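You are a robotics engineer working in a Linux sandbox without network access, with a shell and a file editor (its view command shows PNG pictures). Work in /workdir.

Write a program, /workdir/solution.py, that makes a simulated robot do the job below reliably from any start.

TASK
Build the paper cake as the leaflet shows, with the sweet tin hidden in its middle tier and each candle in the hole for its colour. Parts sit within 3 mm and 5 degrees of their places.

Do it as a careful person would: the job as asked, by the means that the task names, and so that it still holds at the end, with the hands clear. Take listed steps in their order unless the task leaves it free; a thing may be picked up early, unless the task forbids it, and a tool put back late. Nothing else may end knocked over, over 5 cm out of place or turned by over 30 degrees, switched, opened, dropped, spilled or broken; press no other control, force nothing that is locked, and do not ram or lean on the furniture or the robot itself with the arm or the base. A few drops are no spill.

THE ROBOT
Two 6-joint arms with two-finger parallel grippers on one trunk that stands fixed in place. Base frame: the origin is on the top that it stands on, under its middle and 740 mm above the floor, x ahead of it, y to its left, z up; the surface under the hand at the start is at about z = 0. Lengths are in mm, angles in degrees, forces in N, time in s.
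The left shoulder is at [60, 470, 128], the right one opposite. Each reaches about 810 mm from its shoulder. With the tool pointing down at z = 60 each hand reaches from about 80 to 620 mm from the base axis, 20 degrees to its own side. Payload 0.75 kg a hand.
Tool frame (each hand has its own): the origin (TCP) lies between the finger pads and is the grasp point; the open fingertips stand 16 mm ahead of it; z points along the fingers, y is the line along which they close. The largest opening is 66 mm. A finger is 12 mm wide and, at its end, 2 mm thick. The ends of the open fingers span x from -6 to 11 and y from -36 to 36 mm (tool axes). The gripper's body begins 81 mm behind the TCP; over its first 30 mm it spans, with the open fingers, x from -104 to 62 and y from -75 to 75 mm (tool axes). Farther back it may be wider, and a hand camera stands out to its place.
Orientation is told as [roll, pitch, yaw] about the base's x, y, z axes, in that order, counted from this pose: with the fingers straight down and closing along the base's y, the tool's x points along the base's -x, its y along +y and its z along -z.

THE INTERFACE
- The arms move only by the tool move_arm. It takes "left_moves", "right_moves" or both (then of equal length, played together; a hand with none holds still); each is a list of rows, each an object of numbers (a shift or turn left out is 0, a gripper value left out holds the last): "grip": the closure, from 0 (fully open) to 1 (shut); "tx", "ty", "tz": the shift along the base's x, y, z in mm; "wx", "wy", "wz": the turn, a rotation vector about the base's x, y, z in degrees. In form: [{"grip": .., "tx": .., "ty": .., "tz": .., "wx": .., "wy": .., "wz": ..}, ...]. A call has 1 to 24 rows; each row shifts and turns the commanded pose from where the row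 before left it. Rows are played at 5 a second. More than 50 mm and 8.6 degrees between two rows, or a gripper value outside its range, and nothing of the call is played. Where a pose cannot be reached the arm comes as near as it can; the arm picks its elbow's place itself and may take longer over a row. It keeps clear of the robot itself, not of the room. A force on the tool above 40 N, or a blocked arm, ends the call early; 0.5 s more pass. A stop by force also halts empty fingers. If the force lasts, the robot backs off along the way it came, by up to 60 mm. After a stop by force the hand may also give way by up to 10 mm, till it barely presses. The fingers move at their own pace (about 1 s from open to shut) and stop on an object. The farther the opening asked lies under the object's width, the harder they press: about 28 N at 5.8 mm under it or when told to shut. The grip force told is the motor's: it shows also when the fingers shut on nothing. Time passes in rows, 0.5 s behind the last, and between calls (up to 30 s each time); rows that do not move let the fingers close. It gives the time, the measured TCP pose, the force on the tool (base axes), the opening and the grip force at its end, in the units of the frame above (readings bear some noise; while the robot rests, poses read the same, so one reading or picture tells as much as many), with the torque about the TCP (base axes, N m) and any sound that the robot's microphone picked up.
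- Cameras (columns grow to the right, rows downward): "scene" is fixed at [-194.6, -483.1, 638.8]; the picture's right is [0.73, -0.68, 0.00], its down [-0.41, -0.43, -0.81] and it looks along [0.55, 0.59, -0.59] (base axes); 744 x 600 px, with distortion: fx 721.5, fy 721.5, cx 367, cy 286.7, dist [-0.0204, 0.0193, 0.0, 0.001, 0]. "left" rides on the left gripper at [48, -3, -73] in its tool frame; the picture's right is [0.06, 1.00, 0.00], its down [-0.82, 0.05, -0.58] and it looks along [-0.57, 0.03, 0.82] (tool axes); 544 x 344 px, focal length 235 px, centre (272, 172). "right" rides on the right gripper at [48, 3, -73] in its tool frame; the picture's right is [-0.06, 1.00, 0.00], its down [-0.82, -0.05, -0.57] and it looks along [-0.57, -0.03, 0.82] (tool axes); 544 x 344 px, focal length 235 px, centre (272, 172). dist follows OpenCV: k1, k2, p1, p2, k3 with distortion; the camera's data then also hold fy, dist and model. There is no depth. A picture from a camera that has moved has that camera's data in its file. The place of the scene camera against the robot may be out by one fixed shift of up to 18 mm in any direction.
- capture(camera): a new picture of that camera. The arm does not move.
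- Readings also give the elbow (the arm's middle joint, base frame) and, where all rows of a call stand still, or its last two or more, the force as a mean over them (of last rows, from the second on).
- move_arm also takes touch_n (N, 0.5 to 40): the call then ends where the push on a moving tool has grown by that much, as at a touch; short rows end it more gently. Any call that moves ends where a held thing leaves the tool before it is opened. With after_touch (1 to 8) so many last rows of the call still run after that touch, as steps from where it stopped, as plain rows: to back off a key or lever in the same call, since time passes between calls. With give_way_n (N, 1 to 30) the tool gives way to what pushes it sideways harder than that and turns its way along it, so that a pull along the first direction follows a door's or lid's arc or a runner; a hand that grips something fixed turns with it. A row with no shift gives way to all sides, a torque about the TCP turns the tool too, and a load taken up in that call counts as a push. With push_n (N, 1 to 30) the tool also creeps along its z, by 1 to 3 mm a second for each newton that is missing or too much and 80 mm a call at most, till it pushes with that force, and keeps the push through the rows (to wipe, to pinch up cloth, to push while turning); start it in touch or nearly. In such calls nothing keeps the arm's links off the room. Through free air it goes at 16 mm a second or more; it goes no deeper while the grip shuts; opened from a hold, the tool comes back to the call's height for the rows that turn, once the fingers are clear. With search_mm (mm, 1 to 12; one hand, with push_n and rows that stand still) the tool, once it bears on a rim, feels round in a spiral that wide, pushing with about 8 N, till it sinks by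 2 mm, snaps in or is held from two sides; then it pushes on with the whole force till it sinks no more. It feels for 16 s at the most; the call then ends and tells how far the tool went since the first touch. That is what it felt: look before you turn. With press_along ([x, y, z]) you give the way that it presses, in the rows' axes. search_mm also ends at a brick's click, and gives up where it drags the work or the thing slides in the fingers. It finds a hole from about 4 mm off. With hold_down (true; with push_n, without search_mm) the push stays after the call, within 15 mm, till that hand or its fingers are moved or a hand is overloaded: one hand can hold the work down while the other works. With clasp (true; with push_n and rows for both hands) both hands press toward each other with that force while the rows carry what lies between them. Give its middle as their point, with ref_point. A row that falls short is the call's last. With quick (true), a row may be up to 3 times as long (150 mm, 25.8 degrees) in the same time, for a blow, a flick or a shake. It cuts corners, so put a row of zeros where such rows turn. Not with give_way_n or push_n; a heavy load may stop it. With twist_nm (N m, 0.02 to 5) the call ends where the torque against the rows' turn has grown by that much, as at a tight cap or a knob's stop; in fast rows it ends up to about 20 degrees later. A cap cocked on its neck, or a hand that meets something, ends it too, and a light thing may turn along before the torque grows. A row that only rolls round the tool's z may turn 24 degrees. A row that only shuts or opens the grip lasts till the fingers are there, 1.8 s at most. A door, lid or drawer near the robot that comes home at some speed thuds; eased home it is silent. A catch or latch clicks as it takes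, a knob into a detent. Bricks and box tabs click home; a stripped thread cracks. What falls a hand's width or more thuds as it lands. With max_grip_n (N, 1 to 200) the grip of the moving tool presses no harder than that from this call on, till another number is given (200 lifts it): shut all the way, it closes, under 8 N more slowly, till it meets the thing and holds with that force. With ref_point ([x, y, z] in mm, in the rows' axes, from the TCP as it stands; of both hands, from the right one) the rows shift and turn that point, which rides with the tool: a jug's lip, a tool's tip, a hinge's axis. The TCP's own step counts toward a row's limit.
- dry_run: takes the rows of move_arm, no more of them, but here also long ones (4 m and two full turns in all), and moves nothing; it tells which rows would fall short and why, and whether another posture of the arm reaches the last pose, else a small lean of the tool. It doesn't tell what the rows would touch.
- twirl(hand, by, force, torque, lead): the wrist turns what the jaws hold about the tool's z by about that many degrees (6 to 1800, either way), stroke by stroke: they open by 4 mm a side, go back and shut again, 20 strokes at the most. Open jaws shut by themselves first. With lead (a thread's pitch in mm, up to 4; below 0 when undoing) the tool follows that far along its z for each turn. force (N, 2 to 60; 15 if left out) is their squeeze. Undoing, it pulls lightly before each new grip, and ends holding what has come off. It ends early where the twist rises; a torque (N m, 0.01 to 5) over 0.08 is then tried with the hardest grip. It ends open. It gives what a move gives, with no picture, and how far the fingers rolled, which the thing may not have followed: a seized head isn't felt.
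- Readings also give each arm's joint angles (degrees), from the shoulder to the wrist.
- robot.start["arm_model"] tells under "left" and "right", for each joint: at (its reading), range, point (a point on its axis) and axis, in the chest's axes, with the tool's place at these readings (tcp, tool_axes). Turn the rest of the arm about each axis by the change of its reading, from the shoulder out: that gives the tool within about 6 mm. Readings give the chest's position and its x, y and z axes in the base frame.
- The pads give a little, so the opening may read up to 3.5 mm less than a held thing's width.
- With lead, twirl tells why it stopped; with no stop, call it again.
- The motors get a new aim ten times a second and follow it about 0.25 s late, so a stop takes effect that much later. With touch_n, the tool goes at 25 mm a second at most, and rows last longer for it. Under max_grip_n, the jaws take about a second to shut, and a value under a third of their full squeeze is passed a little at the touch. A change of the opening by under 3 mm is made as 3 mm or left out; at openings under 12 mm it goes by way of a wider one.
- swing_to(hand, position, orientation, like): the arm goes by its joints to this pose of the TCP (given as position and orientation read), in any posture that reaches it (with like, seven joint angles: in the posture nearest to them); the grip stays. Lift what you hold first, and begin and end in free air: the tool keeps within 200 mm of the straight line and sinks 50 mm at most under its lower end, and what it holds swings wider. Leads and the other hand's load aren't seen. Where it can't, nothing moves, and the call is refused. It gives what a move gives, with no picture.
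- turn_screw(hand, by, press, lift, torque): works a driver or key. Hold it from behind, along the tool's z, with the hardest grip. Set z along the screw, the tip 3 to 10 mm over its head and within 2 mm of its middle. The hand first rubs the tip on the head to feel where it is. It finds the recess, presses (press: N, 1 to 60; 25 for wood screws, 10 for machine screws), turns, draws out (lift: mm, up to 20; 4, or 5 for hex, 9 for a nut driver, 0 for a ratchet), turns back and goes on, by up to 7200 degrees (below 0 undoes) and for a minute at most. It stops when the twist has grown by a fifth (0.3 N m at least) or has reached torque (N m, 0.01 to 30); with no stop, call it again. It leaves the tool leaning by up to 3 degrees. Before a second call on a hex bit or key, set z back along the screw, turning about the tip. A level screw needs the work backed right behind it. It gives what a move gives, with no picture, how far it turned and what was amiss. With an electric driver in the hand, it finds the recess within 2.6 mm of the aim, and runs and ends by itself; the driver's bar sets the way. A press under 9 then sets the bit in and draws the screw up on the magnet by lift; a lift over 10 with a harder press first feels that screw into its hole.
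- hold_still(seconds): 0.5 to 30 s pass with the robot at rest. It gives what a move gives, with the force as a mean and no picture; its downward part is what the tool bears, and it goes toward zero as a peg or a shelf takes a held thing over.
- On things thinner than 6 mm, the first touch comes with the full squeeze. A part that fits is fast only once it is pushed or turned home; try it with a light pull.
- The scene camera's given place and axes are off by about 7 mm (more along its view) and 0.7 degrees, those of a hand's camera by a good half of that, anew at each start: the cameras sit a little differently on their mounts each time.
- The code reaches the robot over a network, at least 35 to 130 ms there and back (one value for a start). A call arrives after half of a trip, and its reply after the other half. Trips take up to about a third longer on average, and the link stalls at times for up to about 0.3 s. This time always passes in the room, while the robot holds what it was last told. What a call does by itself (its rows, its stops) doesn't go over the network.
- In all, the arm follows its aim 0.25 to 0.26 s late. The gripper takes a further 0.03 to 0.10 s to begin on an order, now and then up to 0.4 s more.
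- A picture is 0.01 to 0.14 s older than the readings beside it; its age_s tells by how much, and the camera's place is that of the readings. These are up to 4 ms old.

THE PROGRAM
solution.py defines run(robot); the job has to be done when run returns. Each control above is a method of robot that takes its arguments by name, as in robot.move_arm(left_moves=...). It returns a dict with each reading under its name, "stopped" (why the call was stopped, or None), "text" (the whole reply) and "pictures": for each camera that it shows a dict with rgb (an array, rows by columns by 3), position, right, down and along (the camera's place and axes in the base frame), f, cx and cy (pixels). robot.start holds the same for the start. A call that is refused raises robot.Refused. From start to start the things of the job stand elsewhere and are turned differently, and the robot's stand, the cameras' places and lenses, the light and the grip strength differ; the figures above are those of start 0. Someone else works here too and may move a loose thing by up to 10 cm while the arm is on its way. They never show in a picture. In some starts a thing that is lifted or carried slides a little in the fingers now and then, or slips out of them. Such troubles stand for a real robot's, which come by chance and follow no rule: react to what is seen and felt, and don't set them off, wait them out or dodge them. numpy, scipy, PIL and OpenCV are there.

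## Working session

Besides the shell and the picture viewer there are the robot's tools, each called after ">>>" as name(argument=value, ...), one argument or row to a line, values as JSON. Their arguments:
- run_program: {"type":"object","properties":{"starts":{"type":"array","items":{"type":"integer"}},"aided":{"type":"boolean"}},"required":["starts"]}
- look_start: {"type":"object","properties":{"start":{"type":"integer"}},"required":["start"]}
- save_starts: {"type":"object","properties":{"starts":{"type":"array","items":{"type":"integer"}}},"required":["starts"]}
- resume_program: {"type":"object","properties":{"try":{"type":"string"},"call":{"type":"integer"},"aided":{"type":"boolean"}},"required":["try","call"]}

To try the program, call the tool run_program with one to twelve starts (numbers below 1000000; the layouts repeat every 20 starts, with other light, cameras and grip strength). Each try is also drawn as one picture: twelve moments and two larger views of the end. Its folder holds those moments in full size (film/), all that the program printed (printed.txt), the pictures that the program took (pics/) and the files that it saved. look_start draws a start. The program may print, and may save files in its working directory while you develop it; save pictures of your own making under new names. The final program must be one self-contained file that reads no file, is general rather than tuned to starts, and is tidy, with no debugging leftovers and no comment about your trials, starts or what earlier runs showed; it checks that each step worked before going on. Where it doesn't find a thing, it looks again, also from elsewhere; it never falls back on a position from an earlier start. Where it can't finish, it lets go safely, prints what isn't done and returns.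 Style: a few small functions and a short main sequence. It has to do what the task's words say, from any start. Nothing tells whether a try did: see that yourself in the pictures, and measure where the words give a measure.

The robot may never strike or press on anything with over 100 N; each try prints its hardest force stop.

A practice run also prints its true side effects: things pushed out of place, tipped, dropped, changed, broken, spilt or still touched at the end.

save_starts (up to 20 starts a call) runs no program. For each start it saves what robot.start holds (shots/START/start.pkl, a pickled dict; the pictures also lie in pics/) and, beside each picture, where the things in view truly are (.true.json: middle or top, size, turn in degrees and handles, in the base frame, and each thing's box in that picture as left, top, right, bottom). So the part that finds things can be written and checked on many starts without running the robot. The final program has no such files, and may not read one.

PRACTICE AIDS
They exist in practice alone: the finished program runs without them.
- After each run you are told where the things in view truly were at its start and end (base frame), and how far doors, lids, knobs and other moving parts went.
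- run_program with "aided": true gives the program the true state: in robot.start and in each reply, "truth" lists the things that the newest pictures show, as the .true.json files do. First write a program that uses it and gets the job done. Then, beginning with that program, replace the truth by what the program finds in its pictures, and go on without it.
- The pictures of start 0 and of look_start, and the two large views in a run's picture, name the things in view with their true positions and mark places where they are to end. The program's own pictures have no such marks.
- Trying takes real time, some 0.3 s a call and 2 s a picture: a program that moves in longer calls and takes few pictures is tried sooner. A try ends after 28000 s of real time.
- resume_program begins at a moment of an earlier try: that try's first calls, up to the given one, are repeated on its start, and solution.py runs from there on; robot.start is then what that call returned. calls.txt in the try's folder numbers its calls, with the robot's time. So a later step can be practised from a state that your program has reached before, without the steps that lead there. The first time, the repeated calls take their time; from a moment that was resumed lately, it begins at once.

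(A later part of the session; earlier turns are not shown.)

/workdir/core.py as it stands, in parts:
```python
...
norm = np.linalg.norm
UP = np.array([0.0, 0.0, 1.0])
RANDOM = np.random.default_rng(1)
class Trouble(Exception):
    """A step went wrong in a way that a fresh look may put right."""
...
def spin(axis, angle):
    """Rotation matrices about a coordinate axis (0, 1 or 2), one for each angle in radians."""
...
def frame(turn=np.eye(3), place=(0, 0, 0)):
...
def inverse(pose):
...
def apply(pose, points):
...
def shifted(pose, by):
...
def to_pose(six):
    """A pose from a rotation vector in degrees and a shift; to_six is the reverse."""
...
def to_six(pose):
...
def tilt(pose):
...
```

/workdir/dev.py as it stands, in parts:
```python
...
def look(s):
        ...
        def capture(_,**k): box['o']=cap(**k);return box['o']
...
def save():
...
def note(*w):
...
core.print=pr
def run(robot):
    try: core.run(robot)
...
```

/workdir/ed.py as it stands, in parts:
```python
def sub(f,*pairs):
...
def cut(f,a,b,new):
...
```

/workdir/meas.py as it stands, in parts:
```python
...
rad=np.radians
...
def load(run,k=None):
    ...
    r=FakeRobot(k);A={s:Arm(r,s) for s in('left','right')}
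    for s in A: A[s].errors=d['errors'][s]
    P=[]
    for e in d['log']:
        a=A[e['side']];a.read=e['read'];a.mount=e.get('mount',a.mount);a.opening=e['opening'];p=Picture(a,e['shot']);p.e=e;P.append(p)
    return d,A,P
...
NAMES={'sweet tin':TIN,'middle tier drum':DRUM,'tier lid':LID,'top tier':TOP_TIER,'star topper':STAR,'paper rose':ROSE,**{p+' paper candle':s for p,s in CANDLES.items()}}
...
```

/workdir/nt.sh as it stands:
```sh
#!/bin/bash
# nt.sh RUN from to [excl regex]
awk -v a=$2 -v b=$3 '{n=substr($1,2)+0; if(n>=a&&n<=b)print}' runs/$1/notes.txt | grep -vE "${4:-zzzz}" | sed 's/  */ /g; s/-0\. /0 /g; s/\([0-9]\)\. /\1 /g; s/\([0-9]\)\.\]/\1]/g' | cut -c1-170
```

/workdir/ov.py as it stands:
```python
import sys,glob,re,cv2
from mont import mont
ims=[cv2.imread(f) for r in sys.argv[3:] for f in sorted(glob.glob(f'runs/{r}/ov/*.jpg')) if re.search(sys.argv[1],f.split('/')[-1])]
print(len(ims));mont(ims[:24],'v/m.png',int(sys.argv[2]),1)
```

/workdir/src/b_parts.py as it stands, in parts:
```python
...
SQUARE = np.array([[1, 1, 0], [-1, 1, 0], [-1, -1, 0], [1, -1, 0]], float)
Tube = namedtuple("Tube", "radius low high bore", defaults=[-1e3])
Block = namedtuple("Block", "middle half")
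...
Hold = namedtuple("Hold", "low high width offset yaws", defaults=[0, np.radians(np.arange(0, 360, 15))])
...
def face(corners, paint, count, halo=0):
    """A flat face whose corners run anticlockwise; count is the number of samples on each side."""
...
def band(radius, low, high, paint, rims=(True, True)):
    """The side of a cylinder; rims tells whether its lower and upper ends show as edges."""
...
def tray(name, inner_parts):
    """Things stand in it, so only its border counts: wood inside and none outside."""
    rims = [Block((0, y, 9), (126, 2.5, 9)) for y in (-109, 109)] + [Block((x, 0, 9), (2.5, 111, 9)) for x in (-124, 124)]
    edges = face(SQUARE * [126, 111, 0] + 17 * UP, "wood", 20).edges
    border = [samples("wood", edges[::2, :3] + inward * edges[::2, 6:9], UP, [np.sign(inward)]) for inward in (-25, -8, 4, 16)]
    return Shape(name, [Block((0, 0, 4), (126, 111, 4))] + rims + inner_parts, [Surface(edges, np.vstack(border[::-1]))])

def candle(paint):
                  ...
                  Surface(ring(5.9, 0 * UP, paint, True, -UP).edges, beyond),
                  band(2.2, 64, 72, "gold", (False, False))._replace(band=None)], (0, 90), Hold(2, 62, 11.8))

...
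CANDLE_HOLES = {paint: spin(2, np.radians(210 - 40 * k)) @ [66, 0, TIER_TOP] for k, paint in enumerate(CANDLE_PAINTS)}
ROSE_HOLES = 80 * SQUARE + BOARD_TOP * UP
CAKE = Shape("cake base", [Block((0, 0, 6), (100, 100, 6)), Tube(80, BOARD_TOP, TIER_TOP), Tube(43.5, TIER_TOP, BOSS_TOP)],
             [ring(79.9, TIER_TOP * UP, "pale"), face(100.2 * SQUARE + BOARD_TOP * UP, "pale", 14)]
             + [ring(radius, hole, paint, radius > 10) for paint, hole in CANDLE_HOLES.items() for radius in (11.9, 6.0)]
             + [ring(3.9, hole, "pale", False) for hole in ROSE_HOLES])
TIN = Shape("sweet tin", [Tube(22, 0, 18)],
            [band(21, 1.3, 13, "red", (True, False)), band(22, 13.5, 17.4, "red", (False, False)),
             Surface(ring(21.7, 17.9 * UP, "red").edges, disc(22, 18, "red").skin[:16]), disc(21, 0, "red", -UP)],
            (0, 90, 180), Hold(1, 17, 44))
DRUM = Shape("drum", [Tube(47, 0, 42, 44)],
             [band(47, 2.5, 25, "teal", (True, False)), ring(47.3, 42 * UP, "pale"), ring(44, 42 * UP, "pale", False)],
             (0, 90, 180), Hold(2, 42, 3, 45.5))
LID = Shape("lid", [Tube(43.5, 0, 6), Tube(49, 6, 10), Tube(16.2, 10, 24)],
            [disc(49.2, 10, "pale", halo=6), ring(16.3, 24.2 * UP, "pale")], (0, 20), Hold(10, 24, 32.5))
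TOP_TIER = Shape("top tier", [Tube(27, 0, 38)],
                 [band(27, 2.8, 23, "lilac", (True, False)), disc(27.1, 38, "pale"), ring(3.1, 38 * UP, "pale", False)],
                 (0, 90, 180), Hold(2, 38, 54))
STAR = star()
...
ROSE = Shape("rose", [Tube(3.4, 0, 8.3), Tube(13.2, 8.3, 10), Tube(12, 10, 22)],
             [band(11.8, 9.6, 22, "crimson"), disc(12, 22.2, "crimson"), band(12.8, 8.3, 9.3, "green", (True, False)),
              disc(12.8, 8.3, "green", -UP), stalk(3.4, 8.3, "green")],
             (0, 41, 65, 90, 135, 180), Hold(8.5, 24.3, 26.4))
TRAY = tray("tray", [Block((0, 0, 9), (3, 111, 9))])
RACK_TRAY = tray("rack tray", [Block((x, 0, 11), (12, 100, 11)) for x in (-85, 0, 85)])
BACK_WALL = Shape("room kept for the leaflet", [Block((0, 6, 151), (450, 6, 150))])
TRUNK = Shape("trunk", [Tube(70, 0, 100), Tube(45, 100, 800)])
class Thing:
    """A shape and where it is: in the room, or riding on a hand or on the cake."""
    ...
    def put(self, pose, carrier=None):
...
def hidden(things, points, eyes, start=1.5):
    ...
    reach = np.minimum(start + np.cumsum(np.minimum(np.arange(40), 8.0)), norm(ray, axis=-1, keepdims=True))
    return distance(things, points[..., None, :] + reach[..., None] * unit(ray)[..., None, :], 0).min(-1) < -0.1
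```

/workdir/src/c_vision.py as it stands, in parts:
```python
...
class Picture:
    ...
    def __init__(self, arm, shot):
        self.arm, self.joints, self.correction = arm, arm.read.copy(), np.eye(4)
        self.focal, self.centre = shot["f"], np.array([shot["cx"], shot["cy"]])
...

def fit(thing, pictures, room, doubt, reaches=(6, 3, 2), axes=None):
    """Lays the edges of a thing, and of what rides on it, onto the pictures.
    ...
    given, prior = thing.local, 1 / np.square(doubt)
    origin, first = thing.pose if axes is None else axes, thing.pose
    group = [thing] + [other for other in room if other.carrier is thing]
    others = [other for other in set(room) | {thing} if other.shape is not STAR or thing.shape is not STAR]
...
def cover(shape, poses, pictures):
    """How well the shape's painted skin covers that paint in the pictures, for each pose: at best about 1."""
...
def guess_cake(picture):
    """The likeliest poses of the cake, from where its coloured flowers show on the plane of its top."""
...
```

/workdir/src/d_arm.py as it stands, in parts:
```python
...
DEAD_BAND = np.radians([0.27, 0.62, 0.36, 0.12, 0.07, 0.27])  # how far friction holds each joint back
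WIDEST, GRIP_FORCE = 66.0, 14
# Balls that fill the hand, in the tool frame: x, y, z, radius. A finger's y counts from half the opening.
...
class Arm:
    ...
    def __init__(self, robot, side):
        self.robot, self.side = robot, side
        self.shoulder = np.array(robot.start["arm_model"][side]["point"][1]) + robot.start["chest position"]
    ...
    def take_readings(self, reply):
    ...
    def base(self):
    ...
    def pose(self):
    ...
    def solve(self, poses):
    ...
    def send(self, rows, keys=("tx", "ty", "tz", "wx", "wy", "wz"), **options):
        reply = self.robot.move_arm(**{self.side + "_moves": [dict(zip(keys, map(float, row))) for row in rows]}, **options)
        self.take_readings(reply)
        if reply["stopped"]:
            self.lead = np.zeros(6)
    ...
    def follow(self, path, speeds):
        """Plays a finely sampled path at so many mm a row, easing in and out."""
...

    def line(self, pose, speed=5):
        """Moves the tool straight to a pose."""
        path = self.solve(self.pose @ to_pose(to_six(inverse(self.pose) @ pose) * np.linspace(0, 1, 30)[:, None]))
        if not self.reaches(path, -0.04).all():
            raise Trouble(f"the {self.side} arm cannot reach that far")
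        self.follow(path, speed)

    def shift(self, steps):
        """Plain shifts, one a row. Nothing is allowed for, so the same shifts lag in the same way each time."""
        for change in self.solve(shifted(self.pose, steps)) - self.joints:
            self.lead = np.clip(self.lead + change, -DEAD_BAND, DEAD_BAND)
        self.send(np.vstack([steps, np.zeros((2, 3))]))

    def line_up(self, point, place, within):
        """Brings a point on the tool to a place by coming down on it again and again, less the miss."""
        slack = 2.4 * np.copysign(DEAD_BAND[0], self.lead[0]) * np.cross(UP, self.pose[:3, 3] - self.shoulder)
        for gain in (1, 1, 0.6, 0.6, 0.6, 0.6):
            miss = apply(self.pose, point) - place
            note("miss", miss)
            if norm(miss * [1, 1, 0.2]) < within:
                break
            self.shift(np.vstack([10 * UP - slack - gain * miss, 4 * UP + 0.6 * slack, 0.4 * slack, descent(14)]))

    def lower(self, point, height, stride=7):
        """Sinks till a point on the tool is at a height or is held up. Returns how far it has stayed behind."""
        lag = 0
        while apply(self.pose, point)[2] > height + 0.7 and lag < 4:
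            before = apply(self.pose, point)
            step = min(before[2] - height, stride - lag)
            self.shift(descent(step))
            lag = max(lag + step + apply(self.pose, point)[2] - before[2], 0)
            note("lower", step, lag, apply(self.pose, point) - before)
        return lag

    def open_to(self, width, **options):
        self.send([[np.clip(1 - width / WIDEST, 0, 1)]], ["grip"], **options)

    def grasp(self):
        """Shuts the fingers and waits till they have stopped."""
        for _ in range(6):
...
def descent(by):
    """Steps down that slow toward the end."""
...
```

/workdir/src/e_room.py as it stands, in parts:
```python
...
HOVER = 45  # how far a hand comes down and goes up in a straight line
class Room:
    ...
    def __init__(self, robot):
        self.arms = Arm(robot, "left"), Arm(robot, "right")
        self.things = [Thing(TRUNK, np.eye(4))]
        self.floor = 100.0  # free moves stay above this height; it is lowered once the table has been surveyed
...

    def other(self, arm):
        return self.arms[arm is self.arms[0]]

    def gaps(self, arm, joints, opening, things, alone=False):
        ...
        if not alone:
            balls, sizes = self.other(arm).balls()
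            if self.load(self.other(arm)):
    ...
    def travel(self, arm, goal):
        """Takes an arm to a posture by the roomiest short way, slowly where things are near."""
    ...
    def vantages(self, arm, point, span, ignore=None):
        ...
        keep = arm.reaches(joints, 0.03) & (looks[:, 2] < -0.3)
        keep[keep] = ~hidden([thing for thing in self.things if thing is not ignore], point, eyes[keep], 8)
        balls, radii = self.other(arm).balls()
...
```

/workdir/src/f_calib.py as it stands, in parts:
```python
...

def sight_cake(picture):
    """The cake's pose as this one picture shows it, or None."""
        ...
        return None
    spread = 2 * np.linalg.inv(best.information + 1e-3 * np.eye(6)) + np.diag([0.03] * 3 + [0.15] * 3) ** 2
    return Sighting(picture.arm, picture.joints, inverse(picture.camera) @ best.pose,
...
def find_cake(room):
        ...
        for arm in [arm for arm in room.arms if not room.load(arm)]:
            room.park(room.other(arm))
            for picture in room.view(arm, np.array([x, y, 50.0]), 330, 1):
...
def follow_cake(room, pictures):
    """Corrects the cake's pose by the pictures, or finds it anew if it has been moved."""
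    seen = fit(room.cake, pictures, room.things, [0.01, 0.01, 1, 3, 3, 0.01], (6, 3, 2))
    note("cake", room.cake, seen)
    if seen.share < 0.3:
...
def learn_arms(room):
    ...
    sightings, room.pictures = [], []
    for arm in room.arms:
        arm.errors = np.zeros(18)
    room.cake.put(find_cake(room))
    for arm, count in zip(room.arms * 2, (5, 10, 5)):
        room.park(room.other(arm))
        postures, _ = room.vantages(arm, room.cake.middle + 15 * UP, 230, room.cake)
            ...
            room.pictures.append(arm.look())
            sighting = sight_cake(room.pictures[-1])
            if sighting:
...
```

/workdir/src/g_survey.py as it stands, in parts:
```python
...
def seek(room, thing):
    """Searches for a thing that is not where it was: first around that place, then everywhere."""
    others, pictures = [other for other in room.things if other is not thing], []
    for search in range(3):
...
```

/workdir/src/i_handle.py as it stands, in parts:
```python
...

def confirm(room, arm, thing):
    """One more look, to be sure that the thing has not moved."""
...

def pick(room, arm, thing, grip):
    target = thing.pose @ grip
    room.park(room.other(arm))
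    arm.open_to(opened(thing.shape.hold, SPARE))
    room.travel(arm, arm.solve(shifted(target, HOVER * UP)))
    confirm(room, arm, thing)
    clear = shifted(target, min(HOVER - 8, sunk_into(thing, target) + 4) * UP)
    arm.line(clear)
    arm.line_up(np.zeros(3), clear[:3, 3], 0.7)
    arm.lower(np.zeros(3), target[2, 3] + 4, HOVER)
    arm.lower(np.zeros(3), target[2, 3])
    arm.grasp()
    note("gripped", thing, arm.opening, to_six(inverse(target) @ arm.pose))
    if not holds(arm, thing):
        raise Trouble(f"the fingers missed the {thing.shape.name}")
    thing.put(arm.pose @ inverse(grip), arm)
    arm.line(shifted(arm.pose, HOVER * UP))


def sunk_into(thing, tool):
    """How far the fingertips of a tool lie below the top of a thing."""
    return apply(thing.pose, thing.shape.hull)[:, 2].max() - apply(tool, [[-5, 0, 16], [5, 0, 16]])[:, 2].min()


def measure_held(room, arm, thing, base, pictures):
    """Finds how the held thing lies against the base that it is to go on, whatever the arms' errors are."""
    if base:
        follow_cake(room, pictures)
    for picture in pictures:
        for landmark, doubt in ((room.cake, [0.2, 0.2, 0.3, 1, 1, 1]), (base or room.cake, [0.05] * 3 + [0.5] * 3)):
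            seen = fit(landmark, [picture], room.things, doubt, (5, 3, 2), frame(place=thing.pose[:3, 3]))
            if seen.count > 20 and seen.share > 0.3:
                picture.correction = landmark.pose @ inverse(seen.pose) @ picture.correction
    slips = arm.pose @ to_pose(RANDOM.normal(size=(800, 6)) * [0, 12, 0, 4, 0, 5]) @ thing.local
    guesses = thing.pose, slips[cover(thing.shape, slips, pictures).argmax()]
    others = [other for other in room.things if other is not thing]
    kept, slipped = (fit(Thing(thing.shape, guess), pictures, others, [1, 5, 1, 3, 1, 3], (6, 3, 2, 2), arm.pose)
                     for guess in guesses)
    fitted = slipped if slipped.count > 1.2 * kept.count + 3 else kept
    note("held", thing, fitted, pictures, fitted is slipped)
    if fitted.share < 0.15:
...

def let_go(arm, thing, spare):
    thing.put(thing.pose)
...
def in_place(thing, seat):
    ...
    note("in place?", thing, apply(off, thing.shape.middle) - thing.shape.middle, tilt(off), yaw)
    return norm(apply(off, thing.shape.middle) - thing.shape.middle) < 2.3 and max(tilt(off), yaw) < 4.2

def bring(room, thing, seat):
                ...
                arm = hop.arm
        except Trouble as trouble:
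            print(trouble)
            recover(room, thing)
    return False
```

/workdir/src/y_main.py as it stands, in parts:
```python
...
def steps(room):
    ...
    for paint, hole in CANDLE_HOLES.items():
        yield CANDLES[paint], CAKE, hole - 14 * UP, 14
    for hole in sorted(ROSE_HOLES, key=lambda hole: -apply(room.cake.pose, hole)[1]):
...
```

```bash
cd /workdir; export OMP_NUM_THREADS=1 OPENBLAS_NUM_THREADS=1; cp -r src old/src_016; sed -i 's/room\.other(arm)/arm.other/g; s/self\.other(arm)/arm.other/g' src/*.py; cat > e1.py <<'E'
from ed import *
sub('b_parts.py',
'''    rims = [Block((0, y, 9), (126, 2.5, 9)) for y in (-109, 109)] + [Block((x, 0, 9), (2.5, 111, 9)) for x in (-124, 124)]
    edges = face(SQUARE * [126, 111, 0] + 17 * UP, "wood", 20).edges''',
'''    rims = [Block((0, y, 7), (130, 2, 7.5)) for y in (-113, 113)] + [Block((x, 0, 7), (2, 115, 7.5)) for x in (-128, 128)]
    edges = face(SQUARE * [130, 115, 0] + 14 * UP, "wood", 20).edges''',
'(126, 111, 4)','(130, 115, 4)',
'Block((0, 0, 9), (3, 111, 9))','Block((0, 0, 7), (2.5, 115, 7.5))',
'Block((x, 0, 11), (12, 100, 11)) for x in (-85, 0, 85)','Block((x, 0, 11), (12, 100, 11)) for x in (-85.5, 0, 85.5)',
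'5.9','5.6','Hold(2, 62, 11.8)','Hold(2, 62, 11)',
'[Tube(22, 0, 18)]','[Tube(21, 0, 13), Tube(22, 13, 18)]','Hold(1, 17, 44)','Hold(1, 17, 43.5)',
'Hold(10, 24, 32.5)','Hold(10, 24, 34)',
'band(47, 2.5, 25, "teal"','band(47.4, 2.6, 25, "teal"',
'0).min(-1) < -0.1','0).min(-1) < -0.4')
sub('d_arm.py','WIDEST, GRIP_FORCE = 66.0, 14','WIDEST, GRIP_FORCE = 66.0, 18',
'self.robot, self.side = robot, side','self.robot, self.side, self.other = robot, side, None',
'''        self.take_readings(reply)
        if reply''','''        idle = self.other.read
        self.take_readings(reply)
        self.other.take_readings(reply)
        self.other.lead = np.clip(self.other.lead + idle - self.other.read, -DEAD_BAND, DEAD_BAND)
        if reply''')
cut('d_arm.py','    def line(self','    def open_to','''    def line(self, pose, speed=5):
        """Moves the tool straight to a pose."""
        self.follow(self.solve(self.pose @ to_pose(to_six(inverse(self.pose) @ pose) * np.linspace(0, 1, 30)[:, None])), speed)

    def shift(self, steps):
        """Plain shifts, one a row. Nothing is allowed for, so the same shifts lag in the same way each time."""
        for change in np.diff(self.solve(shifted(self.pose, np.cumsum([0 * UP, *steps], 0))), axis=0):
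            self.lead = np.clip(self.lead + change, -DEAD_BAND, DEAD_BAND)
        self.send([*steps, 0 * UP])

    def line_up(self, point, place, within):
        """Brings a point on the tool to a place by coming down on it again and again, less the miss.

        Each round backs the three big joints right through their friction, so that all rounds end alike.
        """
        rates = (self.solve(shifted(self.pose, np.eye(3))) - self.joints).T[:3]
        ways = np.array([np.copysign(1, self.lead[0]), 1, 1])
        back = np.linalg.solve(rates, -ways * np.maximum(2.6 * DEAD_BAND[:3] + 8 * ways * rates[:, 2], 0))
        miss = apply(self.pose, point) - place
        for gain in (0.7, 1, 0.7, 0.6, 0.6, 0.6, 0.6):
            self.shift([8 * UP + back - gain * miss, 0 * UP, -0.6 * back, -0.4 * back, *descent(8)])
            miss = apply(self.pose, point) - place
            note("miss", miss)
            if norm(miss * [1, 1, 0.15]) < within:
                break
            miss[2] *= gain > 0.6 or miss[2] < 0

    def lower(self, point, height, most_lag):
        """Sinks till a point on the tool is at a height or is held up. Returns how far it has stayed behind."""
        lag = 0
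        while apply(self.pose, point)[2] > height and lag < most_lag:
            before = apply(self.pose, point)
            step = np.clip(before[2] - height + 0.5, 1.5, 2 * most_lag - lag)
            self.shift(descent(step))
            lag = max(lag + step + apply(self.pose, point)[2] - before[2], 0)
            note("lower", step, lag, apply(self.pose, point) - before)
        return lag

''')
sub('c_vision.py','self.arm, self.joints, self.correction = arm, arm.read.copy(), np.eye(4)',
'''self.arm, self.joints, self.correction = arm, arm.read, np.eye(4)
        self.hands = {hand: hand.pose for hand in (arm, arm.other)}''')
sub('e_room.py','''        self.things = [Thing(TRUNK''','''        self.arms[0].other, self.arms[1].other = self.arms[::-1]
        self.things = [Thing(TRUNK''','''    def other(self, arm):
        return self.arms[arm is self.arms[0]]
''','''    def without(self, thing):
        return [other for other in self.things if other is not thing]
''','[thing for thing in self.things if thing is not ignore]','self.without(ignore)')
for f in ('g_survey.py','h_plan.py','i_handle.py'): sub(f,'[other for other in room.things if other is not thing]','room.without(thing)')
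cut('f_calib.py','def sight_cake','    spread =','''def sight_cake(room, picture):
    """The cake's pose as this one picture shows it, or None."""
    best = max((fit(room.cake, [picture], room.things, [4, 4, 4, 15, 15, 15], (12, 8, 4, 2, 2), start=guess)
                for guess in guess_cake(picture)), key=lambda found: found.count)
    note("sight", room.cake, best)
    if best.count < 60 or best.share < 0.5:
        return None
''')
sub('f_calib.py','sight_cake(picture)','sight_cake(room, picture)','sight_cake(room.pictures[-1])','sight_cake(room, room.pictures[-1])',
'''    seen = fit(room.cake, pictures, room.things, [0.01, 0.01, 1, 3, 3, 0.01], (6, 3, 2))
''','''    seen = max((fit(room.cake, [picture], room.things, [0.01, 0.01, 1, 3, 3, 0.01], (8, 4, 2)) for picture in pictures),
               key=lambda found: found.count)
''')
sub('c_vision.py','reaches=(6, 3, 2), axes=None):','reaches=(6, 3, 2), axes=None, start=None):',
'''    origin, first = thing.pose if axes is None else axes, thing.pose
''','''    first = thing.pose if start is None else start
    origin = first if axes is None else axes
''')
cut('i_handle.py','def pick','def let_go','''def pick(room, arm, thing, grip):
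    target = thing.pose @ grip
    room.park(arm.other)
    arm.open_to(opened(thing.shape.hold, SPARE))
    room.travel(arm, arm.solve(shifted(target, HOVER * UP)))
    confirm(room, arm, thing)
    for height in (30, 18, 8, 2, 0):
        arm.line(shifted(target, height * UP))
        note("down", arm.pose[:3, 3] - target[:3, 3] - height * UP)
        if height < 30 and arm.pose[2, 3] > target[2, 3] + height + 3.5:
            raise Trouble(f"the fingers cannot get down to the {thing.shape.name}")
    miss = to_six(inverse(arm.pose) @ target)
    arm.grasp()
    note("gripped", thing, arm.opening, miss)
    if not holds(arm, thing):
        raise Trouble(f"the fingers missed the {thing.shape.name}")
    thing.put(arm.pose @ to_pose(miss * [0, 1, 0, 1, 0, 1]) @ inverse(grip), arm)
    arm.line(shifted(arm.pose, HOVER * UP))


def measure_held(room, arm, thing, base, pictures):
    """Finds how the held thing lies against the base that it is to go on, whatever the arms' errors are."""
    if base:
        follow_cake(room, pictures)
    for picture in pictures:
        for landmark, doubt in {base or room.cake: [0.05] * 3 + [0.7] * 3, room.cake: [0.2, 0.2, 0.3, 1.5, 1.5, 1.5]}.items().__reversed__():
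            seen = fit(Thing(landmark.shape, landmark.pose), [picture], room.without(landmark), doubt, (6, 3, 2),
                       frame(place=thing.pose[:3, 3]))
            if seen.count > 20 and seen.share > 0.3:
                picture.correction = landmark.pose @ inverse(seen.pose) @ picture.correction
        picture.correction = arm.pose @ inverse(picture.hands[arm]) @ picture.correction
    slips = arm.pose @ to_pose(RANDOM.normal(size=(800, 6)) * [0, 12, 0, 4, 0, 5]) @ thing.local
    guesses = thing.pose, slips[cover(thing.shape, slips, pictures).argmax()]
    kept, slipped = (fit(thing, pictures, room.things, [0.7, 4, 0.7, 3, 1.5, 3], (6, 3, 2, 2), arm.pose, guess)
                     for guess in guesses)
    fitted = slipped if slipped.count > 1.3 * kept.count + 4 else kept
    note("held", thing, fitted, pictures, fitted is slipped)
    if fitted.share < 0.15:
        raise Trouble(f"cannot see how the {thing.shape.name} lies in the hand")
    turned = norm(to_six(inverse(thing.pose) @ fitted.pose)[:3])
    thing.put(fitted.pose, arm)
    if turned > 9:
        raise Trouble(f"the {thing.shape.name} has turned in the hand")


def set_down(room, arm, thing, seat):
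    """Lowers a held thing into its seat. Where it meets the rim, it is lifted and tried a little to one side."""
    def above(height):
        return shifted(seat.pose, height * UP) @ inverse(thing.local)

    room.park(arm.other)
    room.travel(arm, arm.solve(above(HOVER)))
    for attempt in range(21):
        if attempt % 3 == 0:
            arm.line(above(seat.depth + 16))
            pictures = room.view(arm.other, seat.pose[:3, 3] + (seat.depth + 9) * UP, 160, 2, thing, 0.5, arm.pose[:3, [2]].T)
            measure_held(room, arm, thing, seat.base, pictures + [arm.look()])
        arm.line(above(seat.depth + 4), 4)
        foot, aside = thing.local[:3, 3], 0.33 * attempt ** 0.5 * spin(2, 2.4 * attempt)[:, 0]
        arm.line_up(foot, seat.pose[:3, 3] + (seat.depth + 2) * UP + aside, 0.3 if seat.depth else 0.8)
        note("settled", thing.pose[:3, 3] - seat.pose[:3, 3], tilt(thing.pose))
        halfway = seat.pose[2, 3] + seat.depth / 2
        lag = arm.lower(foot, halfway, 2.2 + 0.07 * attempt) if seat.depth else 0
        note("lowered", thing.pose[:3, 3] - seat.pose[:3, 3], tilt(thing.pose))
        if not seat.depth or thing.pose[2, 3] < halfway:
            arm.shift([0.7 * arm.lower(foot, seat.pose[2, 3] - 5, 3) * UP])
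            note("home", thing, thing.pose[:3, 3] - seat.pose[:3, 3], tilt(thing.pose), f"attempt {attempt}")
            return let_go(arm, thing, LET_GO if seat.base else SPARE)
        arm.shift([lag * UP])
    raise Trouble(f"the {thing.shape.name} does not go in")


''')
sub('i_handle.py','''        for landmark, doubt in {base or room.cake: [0.05] * 3 + [0.7] * 3, room.cake: [0.2, 0.2, 0.3, 1.5, 1.5, 1.5]}.items().__reversed__():
''','''        for landmark, doubt in zip(dict.fromkeys([room.cake, base or room.cake]), LANDMARK_DOUBTS):
''','def confirm(','''LANDMARK_DOUBTS = [0.2, 0.2, 0.3, 1.5, 1.5, 1.5], [0.05, 0.05, 0.05, 0.7, 0.7, 0.7]


def confirm(''','''    return norm(apply(off, thing.shape.middle) - thing.shape.middle) < 2.3 and max(tilt(off), yaw) < 4.2''',
'''    most_off, most_turn = (3.5, 7) if seat.base.shape is CAKE and seat.depth > 8 else (2.6, 4.5)
    return norm(apply(off, thing.shape.middle) - thing.shape.middle) < most_off and np.hypot(tilt(off), yaw) < most_turn''')
sub('y_main.py','hole - 14 * UP, 14','hole - 15 * UP, 15','''    except Trouble as trouble:
        print("Not done:", trouble)
    for arm in room.arms:
        room.park(arm)
''','''        for arm in room.arms:
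            room.park(arm)
    except Trouble as trouble:
        print("Not done:", trouble)
''')
E
python3 e1.py; ./build.sh; python3 - <<'E'
s=open('/workdir/dev.py').read()
s=s[:s.index('def run(robot):')]+'''MODE=json.load(open('/workdir/mode.json'))
_steps=core.steps
import re
def steps(room):
    for s in _steps(room):
        if re.search(MODE.get('only','.'),s[0].name): yield s
core.steps=steps
def verdict(robot):
    T=robot.capture(camera='scene').get('truth')
    if not T: return
    for side in('left','right'): T=T+[t for t in robot.capture(camera=side)['truth'] if not any(u['name']==t['name'] and u['centre']==t['centre'] for u in T)]
    c=[t for t in T if t['name']=='paper cake base'][0];G_=inverse(frame(spin(2,rad(c['yaw'])),c['centre'][:2]+[0]));out=[]
    for t in T:
        sh=NAMES.get(t['name']);p=apply(G_,t['centre'])
        if sh is None: continue
        want={TIN:[0,0,77],DRUM:[0,0,81.2],LID:[0,0,108],TOP_TIER:[0,0,125],STAR:[0,0,163]}.get(sh)
        if sh is ROSE: want=min(ROSE_HOLES,key=lambda h:norm(h-p))+4*UP
        if want is None: want=CANDLE_HOLES[sh.name.split()[0]]+23*UP
        out.append(f"{sh.name.split()[0]}:{norm(p-want):.1f}/{t['tilt']}"+(f"/y{(t['yaw']-c['yaw']+90)%180-90:.0f}" if sh is STAR else ''))
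    note('VERDICT',' '.join(out))
def run(robot):
    try: core.run(robot)
    finally: save();note('cpu',time.process_time());verdict(robot)
'''
open('/workdir/dev.py','w').write(s)
s=open('/workdir/meas.py').read()
s=s.replace("    for s in A: A[s].errors","    A['left'].other,A['right'].other=A['right'],A['left']\n    for s in A: A[s].errors").replace("a=A[e['side']];a.read=e['read'];","a=A[e['side']];a.other.read,a.other.opening=e['all'][a.other.side];a.read=e['read'];")
open('/workdir/meas.py','w').write(s)
E
echo '{"only":"candle|rose"}' > mode.json; echo 'import sys; sys.path.insert(0,"/workdir")
from dev import run' > solution.py; python3 -c "import core"
```

```text
(no output)
```

>>> run_program(
  starts=[0,4],
  aided=true,
)

```text
start 0: the program ran to its end; ended at 659 s after 234 calls; force stops 0; side effects: none; picture: runs/020_start0/film.png
truly, at the start (base frame, mm): paper cake base middle [400.0, 44.0, 34.0], turned -95.0 degrees; middle tier drum middle [430.0, 247.0, 29.0], turned -95.0 degrees; sweet tin middle [418.0, 389.0, 17.0], turned 56.0 degrees; tier lid middle [296.0, 258.0, 20.0], turned -95.0 degrees; top tier middle [307.0, 374.0, 27.0], turned -95.0 degrees; star topper middle [445.0, -308.0, 45.0], turned -91.0 degrees; red paper candle middle [447.0, -200.0, 46.0], turned -91.0 degrees; orange paper candle middle [361.0, -252.0, 46.0], turned -91.0 degrees; yellow paper candle middle [363.0, -144.0, 46.0], turned -91.0 degrees; green paper candle middle [446.0, -254.0, 46.0], turned -91.0 degrees; blue paper candle middle [360.0, -306.0, 46.0], turned -91.0 degrees; purple paper candle middle [448.0, -146.0, 46.0], turned -91.0 degrees; pink paper candle middle [362.0, -198.0, 46.0], turned -91.0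 degrees; paper rose middle [189.0, -86.0, 12.0], turned -24.0 degrees; paper rose middle [251.0, -151.0, 21.0], turned -65.0 degrees; paper rose middle [332.0, -314.0, 20.0], turned -19.0 degrees
truly, at the end (base frame, mm): paper cake base middle [400.0, 44.0, 34.0], turned -95.0 degrees; middle tier drum middle [430.0, 247.0, 29.0], turned -95.0 degrees; sweet tin middle [418.0, 389.0, 17.0], turned 56.0 degrees; tier lid middle [296.0, 258.0, 20.0], turned -95.0 degrees; top tier middle [307.0, 374.0, 27.0], turned -95.0 degrees; star topper middle [445.0, -308.0, 45.0], turned -91.0 degrees; red paper candle middle [447.0, -200.0, 46.0], turned -91.0 degrees; orange paper candle middle [361.0, -252.0, 46.0], turned -91.0 degrees; yellow paper candle middle [363.0, -144.0, 46.0], turned -91.0 degrees; green paper candle middle [446.0, -254.0, 46.0], turned -91.0 degrees; blue paper candle middle [360.0, -306.0, 46.0], turned -91.0 degrees; purple paper candle middle [448.0, -146.0, 46.0], turned -91.0 degrees; pink paper candle middle [362.0, -198.0, 46.0], turned -91.0 degrees; paper rose middle [189.0, -86.0, 12.0], turned -24.0 degrees; paper rose middle [251.0, -151.0, 21.0], turned -65.0 degrees; paper rose middle [332.0, -314.0, 20.0], turned -19.0 degrees
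the red candle is not where it was
the red candle is not where it was
the red candle is not where it was
the red candle is not where it was
the red candle is not where it was
the red candle is not where it was
the red candle is not where it was
the red candle is not where it was
Not done: the red candle is not in its place

start 4: the program ran to its end; ended at 2579 s after 1095 calls; force stops 0; side effects: none; picture: runs/020_start4/film.png
truly, at the start (base frame, mm): paper cake base middle [304.0, 50.0, 34.0], turned 175.0 degrees; middle tier drum middle [433.0, 252.0, 29.0], turned -87.0 degrees; sweet tin middle [411.0, 374.0, 17.0], turned -141.0 degrees; tier lid middle [299.0, 245.0, 20.0], turned -87.0 degrees; top tier middle [330.0, 364.0, 27.0], turned 133.0 degrees; star topper middle [450.0, -296.0, 45.0], turned -90.0 degrees; red paper candle middle [450.0, -188.0, 46.0], turned -90.0 degrees; orange paper candle middle [365.0, -242.0, 46.0], turned -90.0 degrees; yellow paper candle middle [365.0, -134.0, 46.0], turned -90.0 degrees; green paper candle middle [450.0, -242.0, 46.0], turned -90.0 degrees; blue paper candle middle [365.0, -296.0, 46.0], turned -90.0 degrees; purple paper candle middle [450.0, -134.0, 46.0], turned -90.0 degrees; pink paper candle middle [365.0, -188.0, 46.0], turned -90.0 degrees; paper rose middle [298.0, -351.0, 13.0], turned -176.0 degrees; paper rose middle [191.0, -193.0, 12.0], turned -178.0 degrees; paper rose middle [193.0, -132.0, 12.0], turned -101.0 degrees
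truly, at the end (base frame, mm): paper cake base middle [302.0, 46.0, 34.0], turned 175.0 degrees; middle tier drum middle [433.0, 252.0, 29.0], turned -87.0 degrees; sweet tin middle [411.0, 374.0, 17.0], turned -141.0 degrees; tier lid middle [299.0, 245.0, 20.0], turned -87.0 degrees; top tier middle [330.0, 364.0, 27.0], turned 133.0 degrees; star topper middle [449.0, -297.0, 45.0], turned -90.0 degrees; red paper candle middle [362.0, 73.0, 83.0], turned 151.0 degrees; orange paper candle middle [366.0, 29.0, 83.0], turned 162.0 degrees; yellow paper candle middle [340.0, -8.0, 83.0], turned -61.0 degrees; green paper candle middle [296.0, -20.0, 83.0], turned -146.0 degrees; blue paper candle middle [256.0, -1.0, 83.0], turned -95.0 degrees; purple paper candle middle [237.0, 40.0, 83.0], turned -134.0 degrees; pink paper candle middle [248.0, 83.0, 83.0], turned -162.0 degrees; paper rose middle [389.0, 118.0, 17.0], turned 19.0 degrees; paper rose middle [375.0, -41.0, 17.0], turned -124.0 degrees; paper rose middle [215.0, -27.0, 17.0], turned 133.0 degrees
the orange candle is not where it was
the yellow candle is not where it was
the yellow candle is not where it was
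the yellow candle is not where it was
the yellow candle is not where it was
the blue candle is not where it was
the pink candle is not where it was
the pink candle is not where it was
the pink candle is not where it was
the pink candle is not where it was
the pink candle is not where it was
the rose is not where it was
```

```bash
cd /workdir; grep -E "confirm|plan" runs/020_start0/notes.txt | head -6 | cut -c1-150; grep -E "confirm|TROUBLE" runs/020_start4/notes.txt | grep -B1 TROUBLE | grep confirm | head -12| cut -c1-120; ./nt.sh 020_start4 0 2000 | grep -E "home|VERDICT|cpu|in place.*\[-?[0-9]\.|plan" 
```

```text
[133 #43] plan red candle right lean27 z40 to[367. 107.  45.] t0 [    2.5     1.  -9999.      0.2     0.2     0.1]
[138 #44] confirm red candle s0.74 n43 d[-0.3  1.5 -0.   3.9 -0.3  3.9] tip[ 2.87 -0.44  3.94]
[148 #47] plan red candle right lean27 z47 to[367. 107.  45.] t0 [    2.5     1.  -9999.      0.2     0.2     0.1]
[152 #48] confirm red candle s0.70 n40 d[ 0.3  1.3 -0.   3.5 -0.8  3.9] tip[ 2.59 -0.65  3.87]
[161 #51] plan red candle right lean27 z42 to[367. 107.  45.] t0 [    2.5     1.  -9999.      0.2     0.2     0.1]
[165 #52] confirm red candle s0.73 n41 d[ 0.   1.9 -0.   3.8 -0.5  4.5] tip[ 2.57 -0.48  4.57]
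[191 #54] confirm orange candle s0.58 n33 d[-1.3  0.1 -0.   0.9  2.2  5.6] tip[0.77 1.37 5.59]
[271 #68] confirm yellow candle s0.71 n36 d[ 0.1 -0.9 -0.   2.2 -0.1  3.6] tip[ 2.84 -0.09  3.61]
[284 #72] confirm yellow candle s0.81 n46 d[-0.2 -0.1  0.  -2.5  0.3  5.5] tip[-2.4   0.2   5.47]
[297 #76] confirm yellow candle s0.82 n47 d[-0.3  0.  -0.  -1.2  2.7  6.6] tip[-1.19  2.48  6.63]
[309 #80] confirm yellow candle s0.80 n45 d[-0.   0.3 -0.   1.   2.6  5.6] tip[0.75 2.64 5.65]
[431 #104] confirm blue candle s0.56 n30 d[-0.4  2.1 -0.   2.2 -0.   5.2] tip[ 0.76 -0.3   5.26]
[597 #131] confirm pink candle s0.85 n46 d[-0.3  0.4  0.  -2.6 -0.6  4.2] tip[-2.89 -0.8   4.23]
[610 #135] confirm pink candle s0.84 n46 d[-0.2  0.4 -0.  -2.5 -0.7  4.2] tip[-2.79 -0.8   4.2 ]
[625 #139] confirm pink candle s0.80 n43 d[-0.3  0.5  0.  -2.8 -0.6  3.6] tip[-3.07 -0.79  3.64]
[637 #143] confirm pink candle s0.87 n47 d[-0.3  0.6  0.  -3.1 -0.   4.5] tip[-3.54 -0.24  4.51]
[650 #147] confirm pink candle s0.62 n34 d[ 0.5  0.8  0.   0.9 -1.8  3.5] tip[ 0.35 -1.47  3.5 ]
[790 #175] confirm rose s0.62 n29 d[-1.9 -1.6  1.5  1.2 -0.9  4.2] tip[ 0.99 -1.17  3.7 ]
[138 #43] plan red candle right lean20 z44 to[360 75 45] t0 [ 2.4 1 -9999 0.2 0.2 0.1]
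[167 #47] home red candle [0.6 -0.1 -0.4] 0.5 attempt 0
[180 #50] in place? red candle [-0.1 -0.1 -0.6] 0.4 0.0
[188 #53] plan orange candle right lean11 z46 to[364 30 45] t0 [ 2.4 1 -9999 0.1 0.1 0.1]
[201 #57] plan orange candle right lean9 z42 to[364 30 45] t0 [ 2.4 1 -9999 0.1 0.1 0.1]
[247 #61] home orange candle [-0.3 0.1 -0.3] 1.6 attempt 1
[260 #64] in place? orange candle [0.5 -0.4 -0.4] 0.8 0.0
[267 #67] plan yellow candle right lean-3 z44 to[337 -8 45] t0 [ 2.4 1 -9999 0.1 0.1 0.1]
[281 #71] plan yellow candle right lean4 z42 to[337 -8 45] t0 [ 2.4 1 -9999 0.1 0.1 0.1]
[294 #75] plan yellow candle right lean-0 z43 to[337 -8 45] t0 [ 2.4 1 -9999 0.1 0.1 0.1]
[305 #79] plan yellow candle right lean0 z40 to[337 -8 45] t0 [ 2.4 1 -9999 0.1 0.1 0.1]
[317 #83] plan yellow candle right lean5 z43 to[337 -8 45] t0 [ 2.4 1 -9999 0.1 0.1 0.1]
[352 #87] home yellow candle [-0.5 -0.5 0.4] 0.2 attempt 0
[365 #90] in place? yellow candle [-0.1 -0.2 -0.4] 0.2 0.0
[374 #93] plan green candle right lean-4 z46 to[293 -20 45] t0 [ 2.4 1 -9999 0.1 0.1 0.1]
[407 #97] home green candle [0.3 0.6 -0.8] 1.8 attempt 0
[420 #100] in place? green candle [0.3 -0.4 -0.4] 0.1 0.0
[426 #103] plan blue candle right lean9 z42 to[252 -1 45] t0 [ 2.4 1 -9999 0.1 0.1 0.1]
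[441 #107] plan blue candle right lean-1 z42 to[252 -1 45] t0 [ 2.4 1 -9999 0.1 0.1 0.1]
[475 #111] home blue candle [-0.4 0.5 -0.2] 0.2 attempt 0
[489 #114] in place? blue candle [-0.3 -0.4 -0.4] 0.3 0.0
[497 #117] plan purple candle right lean4 z42 to[233 41 45] t0 [ 2.4 1 -9999 0.1 0.1 0.1]
[572 #124] home purple candle [-0.1 -0.3 -0.5] 1.7 attempt 4
[594 #130] plan pink candle right lean12 z47 to[243 80 45] t0 [ 2.4 1 -9999 0.1 0.1 0.1]
[606 #134] plan pink candle right lean7 z45 to[243 80 45] t0 [ 2.4 1 -9999 0.1 0.1 0.1]
[621 #138] plan pink candle right lean16 z46 to[243 80 45] t0 [ 2.5 1 -9999 0.1 0.2 0.1]
[634 #142] plan pink candle right lean11 z47 to[243 80 45] t0 [ 2.4 1 -9999 0.1 0.1 0.1]
[647 #146] plan pink candle right lean11 z44 to[243 80 45] t0 [ 2.4 1 -9999 0.1 0.1 0.1]
[660 #150] plan pink candle right lean11 z47 to[243 80 45] t0 [ 2.4 1 -9999 0.1 0.1 0.1]
[690 #154] home pink candle [-0.5 0.8 0.1] 0.4 attempt 0
[702 #157] in place? pink candle [0.3 0 -0.1] 0.6 0.0
[712 #160] plan rose right lean-131 z4 to[128 -89 13] t90 [18.4 27 23 0.6 1.5 2 ]
[736 #164] home rose [-0.9 1.5 1 ] 89.6 attempt 0
[749 #167] plan rose right lean79 z15 to[119 -50 13] t90 [11.8 22 20 0.7 0.5 0.8]
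[773 #171] home rose [-0.7 1.3 0.9] 90.1 attempt 0
[787 #174] plan rose right lean49 z20 to[141 -95 0] t0 [ 7.9 29 1 0.4 0.4 0.4]
[799 #178] plan rose right lean57 z22 to[131 -7 0] t0 [ 7.9 20 1 0.4 0.5 0.6]
[826 #182] home rose [-1.3 1.8 0.5] 1.2 attempt 0
[838 #185] plan rose right lean20 z23 to[136 16 0] t0 [7.1 3 1 0.3 0.2 0.4]
[849 #188] plan rose left lean36 z27 to[223 129 4] t0 [ 5.3 1 -9999 1.7 0.5 1.1]
[859 #191] plan rose left lean31 z27 to[223 129 4] t0 [ 4.3 1 -9999 0.9 0.6 0.7]
[886 #195] home rose [1.2 -1.9 0.9] 0.6 attempt 0
[907 #201] plan rose right lean50 z20 to[133 -6 0] t0 [ 7.6 20 1 0.3 0.4 0.4]
[934 #205] home rose [-0.7 1.7 0.3] 1.4 attempt 0
[946 #208] plan rose left lean41 z25 to[385 114 4] t0 [ 6.3 1 -9999 0.8 2.8 0.6]
[975 #212] home rose [-0.1 -0.9 2.8] 1.5 attempt 0
[987 #215] in place? rose [-0.6 0.5 1 ] 2.0 0.0
[996 #218] plan rose right lean13 z29 to[212 -30 4] t0 [ 3.6 1 -9999 0.1 0.3 1.2]
[1028 #222] home rose [0.4 1.3 -0.5] 0.8 attempt 0
[1040 #225] in place? rose [0.7 -0.6 0.6] 5.8 0.0
[1048 #228] plan rose right lean26 z29 to[371 -43 4] t0 [ 3.5 1 -9999 0.2 0.3 1 ]
[1078 #232] home rose [-0.2 0.8 -0.4] 0.8 attempt 0
[1090 #235] in place? rose [0.2 0.3 0.3] 3.1 0.0
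[1092 #235] cpu 84.5
[1092 #235] VERDICT drum:249.6/0 sweet:350.8/0 lid:217.6/0 top:333.9/0 star:391.4/0/y-85 red:0.9/0 orange:0.3/0 yellow:0.3/0 green:0.4/0 blue:0.8/0 purple:0.8/0 pink:0.9/
```

```bash
cd /workdir; export OMP_NUM_THREADS=1 OPENBLAS_NUM_THREADS=1; tail -1 runs/020_start4/notes.txt | cut -c100-; python3 t18.py "candle|rose" 020_start4 | sed 's/np.float64//g'; ./nt.sh 020_start4 700 2000 | grep -E "examine|held|gripped" | cut -c1-150; python3 ov.py "held_rose|held_purple" 6 020_start4
```

```text
orange:0.3/0 yellow:0.3/0 green:0.4/0 blue:0.8/0 purple:0.8/0 pink:0.9/0 rose:1.3/0 rose:1.1/0 rose:1.1/0
('candle', (5.6), 'side') 2572 found 0.83 out +0.12 mad 0.19
('candle', (5.6), (62.0)) 1293 found 0.85 out +0.13 mad 0.20
('rose', (11.8), 'side') 496 found 0.85 out +0.06 mad 0.35
('rose', (11.8), (22.0)) 271 found 0.82 out +0.06 mad 0.40
('rose', (11.8), (9.6)) 258 found 0.91 out -0.61 mad 0.39
('rose', (12.0), (22.2)) 612 found 0.93 out -0.01 mad 0.34
('rose', (12.8), (8.3)) 409 found 0.46 out +0.04 mad 0.24
('rose', (3.4), 'side') 84 found 0.86 out +0.49 mad 0.25
('rose', (3.4), (0.0)) 150 found 0.62 out -0.01 mad 0.42
[702 #157] examine pink candle c0.64 s0.72 t0.6 mid[242 80 83.1] moved[ 0 -0.7 -0.3]
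[712 #160] examine rose c0.97 s0.52 t178.9 mid[ 337.5 -282 22.2] moved[-0.4 0 0.3]
[722 #161] gripped rose 25.4 [-0.2 0 0 -0.3 -0.5 0.1] 
[732 #164] held rose s0.44 n71 d[-0.1 -0.9 0.1 0.9 0.3 -1.3] tip[ 0.75 -0.34 1.51] #162:[ 0.4 0.4 -1.5] #163:[0 0 0] #164:[0 0 0] False 
[749 #167] examine rose c0.81 s0.57 t88.9 mid[126.9 -75.7 13.4] moved[-0.6 0.5 -0.8]
[759 #168] gripped rose 25.8 [0.1 0.2 0.1 -0.1 0.9 0.5] 
[768 #171] held rose s0.56 n97 d[ 0.2 0.3 -0.9 0.9 -0.2 -2.2] tip[-0.24 0.51 2.44] #169:[ 0.3 0.4 -1.6] #170:[ 0 1.7 -1.7] #171:[0 0 0] False 
[787 #174] examine rose c0.65 s0.52 t86.5 mid[123.9 -59.7 13.4] moved[-2.2 -3.2 -0.7]
[799 #178] examine rose c0.74 s0.46 t88.8 mid[124 -59.3 14 ] moved[0.1 0.4 0.6]
[811 #179] gripped rose 25.8 [0.5 0.1 0.1 0.8 0 -0.2] 
[821 #182] held rose s0.38 n57 d[ 0.2 -3.2 -0.3 0.3 0.3 -0.6] tip[-0.31 0.49 0.43] #180:[ 0.3 0.4 -0.8] #181:[ 1 0 -0.3] #182:[ 0 0 0] False 
[838 #185] examine rose c0.67 s0.55 t3.9 mid[130.4 -5.7 10.5] moved[ 1.1 -0.5 -0.9]
[849 #188] examine rose c0.75 s0.55 t5.4 mid[130.2 -6.1 10.6] moved[-0.2 -0.4 0 ]
[859 #191] examine rose c0.57 s0.62 t6.3 mid[129.4 -6.6 10.6] moved[-0.9 -0.5 0 ]
[870 #192] gripped rose 25.4 [0 -0.1 -0.2 0.4 0.7 -0.2] 
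[880 #195] held rose s0.34 n55 d[-0.5 0.8 0.3 -0.3 0.6 -0.8] tip[0.97 0.47 0.76] #193:[-0.9 0.1 -0.5] #194:[-0.3 0.1 -0.3] #195:[-0.2 0.5 0.2] False 
[899 #198] examine rose c0.50 s0.46 t1.3 mid[225.3 127.5 15.3] moved[ 0.9 0.7 -0.3]
[907 #201] examine rose c0.75 s0.56 t86.4 mid[ 297.5 -351.6 13.7] moved[0 0.2 0.6]
[919 #202] gripped rose 25.2 [0.1 0 0.3 -0.2 -0.5 0.3] 
[929 #205] held rose s0.39 n62 d[ 0.5 -0.1 -0.6 -0.6 0.2 -0.8] tip[ 0.11 -0.15 0.94] #203:[ 0.9 -0.4 -0.6] #204:[-0.2 0.4 0.5] #205:[0 0 0] False 
[946 #208] examine rose c0.74 s0.53 t5.6 mid[132.9 -4.8 10.5] moved[ 1 0.1 -0.7]
[956 #209] gripped rose 25.7 [0.1 -0.3 0 -0.9 -0.2 0.3] 
[966 #212] held rose s0.30 n48 d[ 0.4 -5.7 -0.4 -1.3 0.9 0.1] tip[-3.29 -1.22 1.39] #210:[-0.4 -0.3 -0.4] #211:[-1 -1 0.6] #212:[ 0.2 -0.4 0.4] False 
[987 #215] examine rose c0.72 s0.55 t2.0 mid[384.4 116 15.8] moved[ 0.4 2.3 -2.2]
[996 #218] examine rose c0.78 s0.50 t3.7 mid[ 190.1 -135.1 10.4] moved[-0.5 0.9 -0.7]
[1008 #219] gripped rose 25.4 [0.1 0 -0.2 0.1 -1.2 -0.3] 
[1018 #222] held rose s0.38 n59 d[-0.3 -2.5 0.1 0.7 0.2 -0.4] tip[-0.07 0.57 0.34] #220:[-0.2 -0.5 -1.3] #221:[ 0.2 -0.2 0.6] #222:[-0.8 -0.2 0.1] Fal
[1040 #225] examine rose c0.54 s0.56 t5.7 mid[211.1 -29.7 15.4] moved[-0.3 -0.3 1 ]
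[1048 #228] examine rose c0.73 s0.49 t1.1 mid[ 189.2 -196 10.7] moved[ 0.2 -0.1 0.1]
[1059 #229] gripped rose 25.4 [0.1 -0.1 0.2 0.5 0.4 -0.1] 
[1067 #232] held rose s0.32 n49 d[-0.7 1.6 0.3 -1.3 0.6 0.5] tip[-0.84 -0.78 0.04] #230:[ 0 -1.2 -1.1] #231:[-0.1 -0.6 0 ] #232:[ 0.1 -0.7 0.2] False 
[1090 #235] examine rose c0.69 s0.56 t3.1 mid[371.4 -42.9 15.1] moved[0.2 0.1 0.5]
30
```

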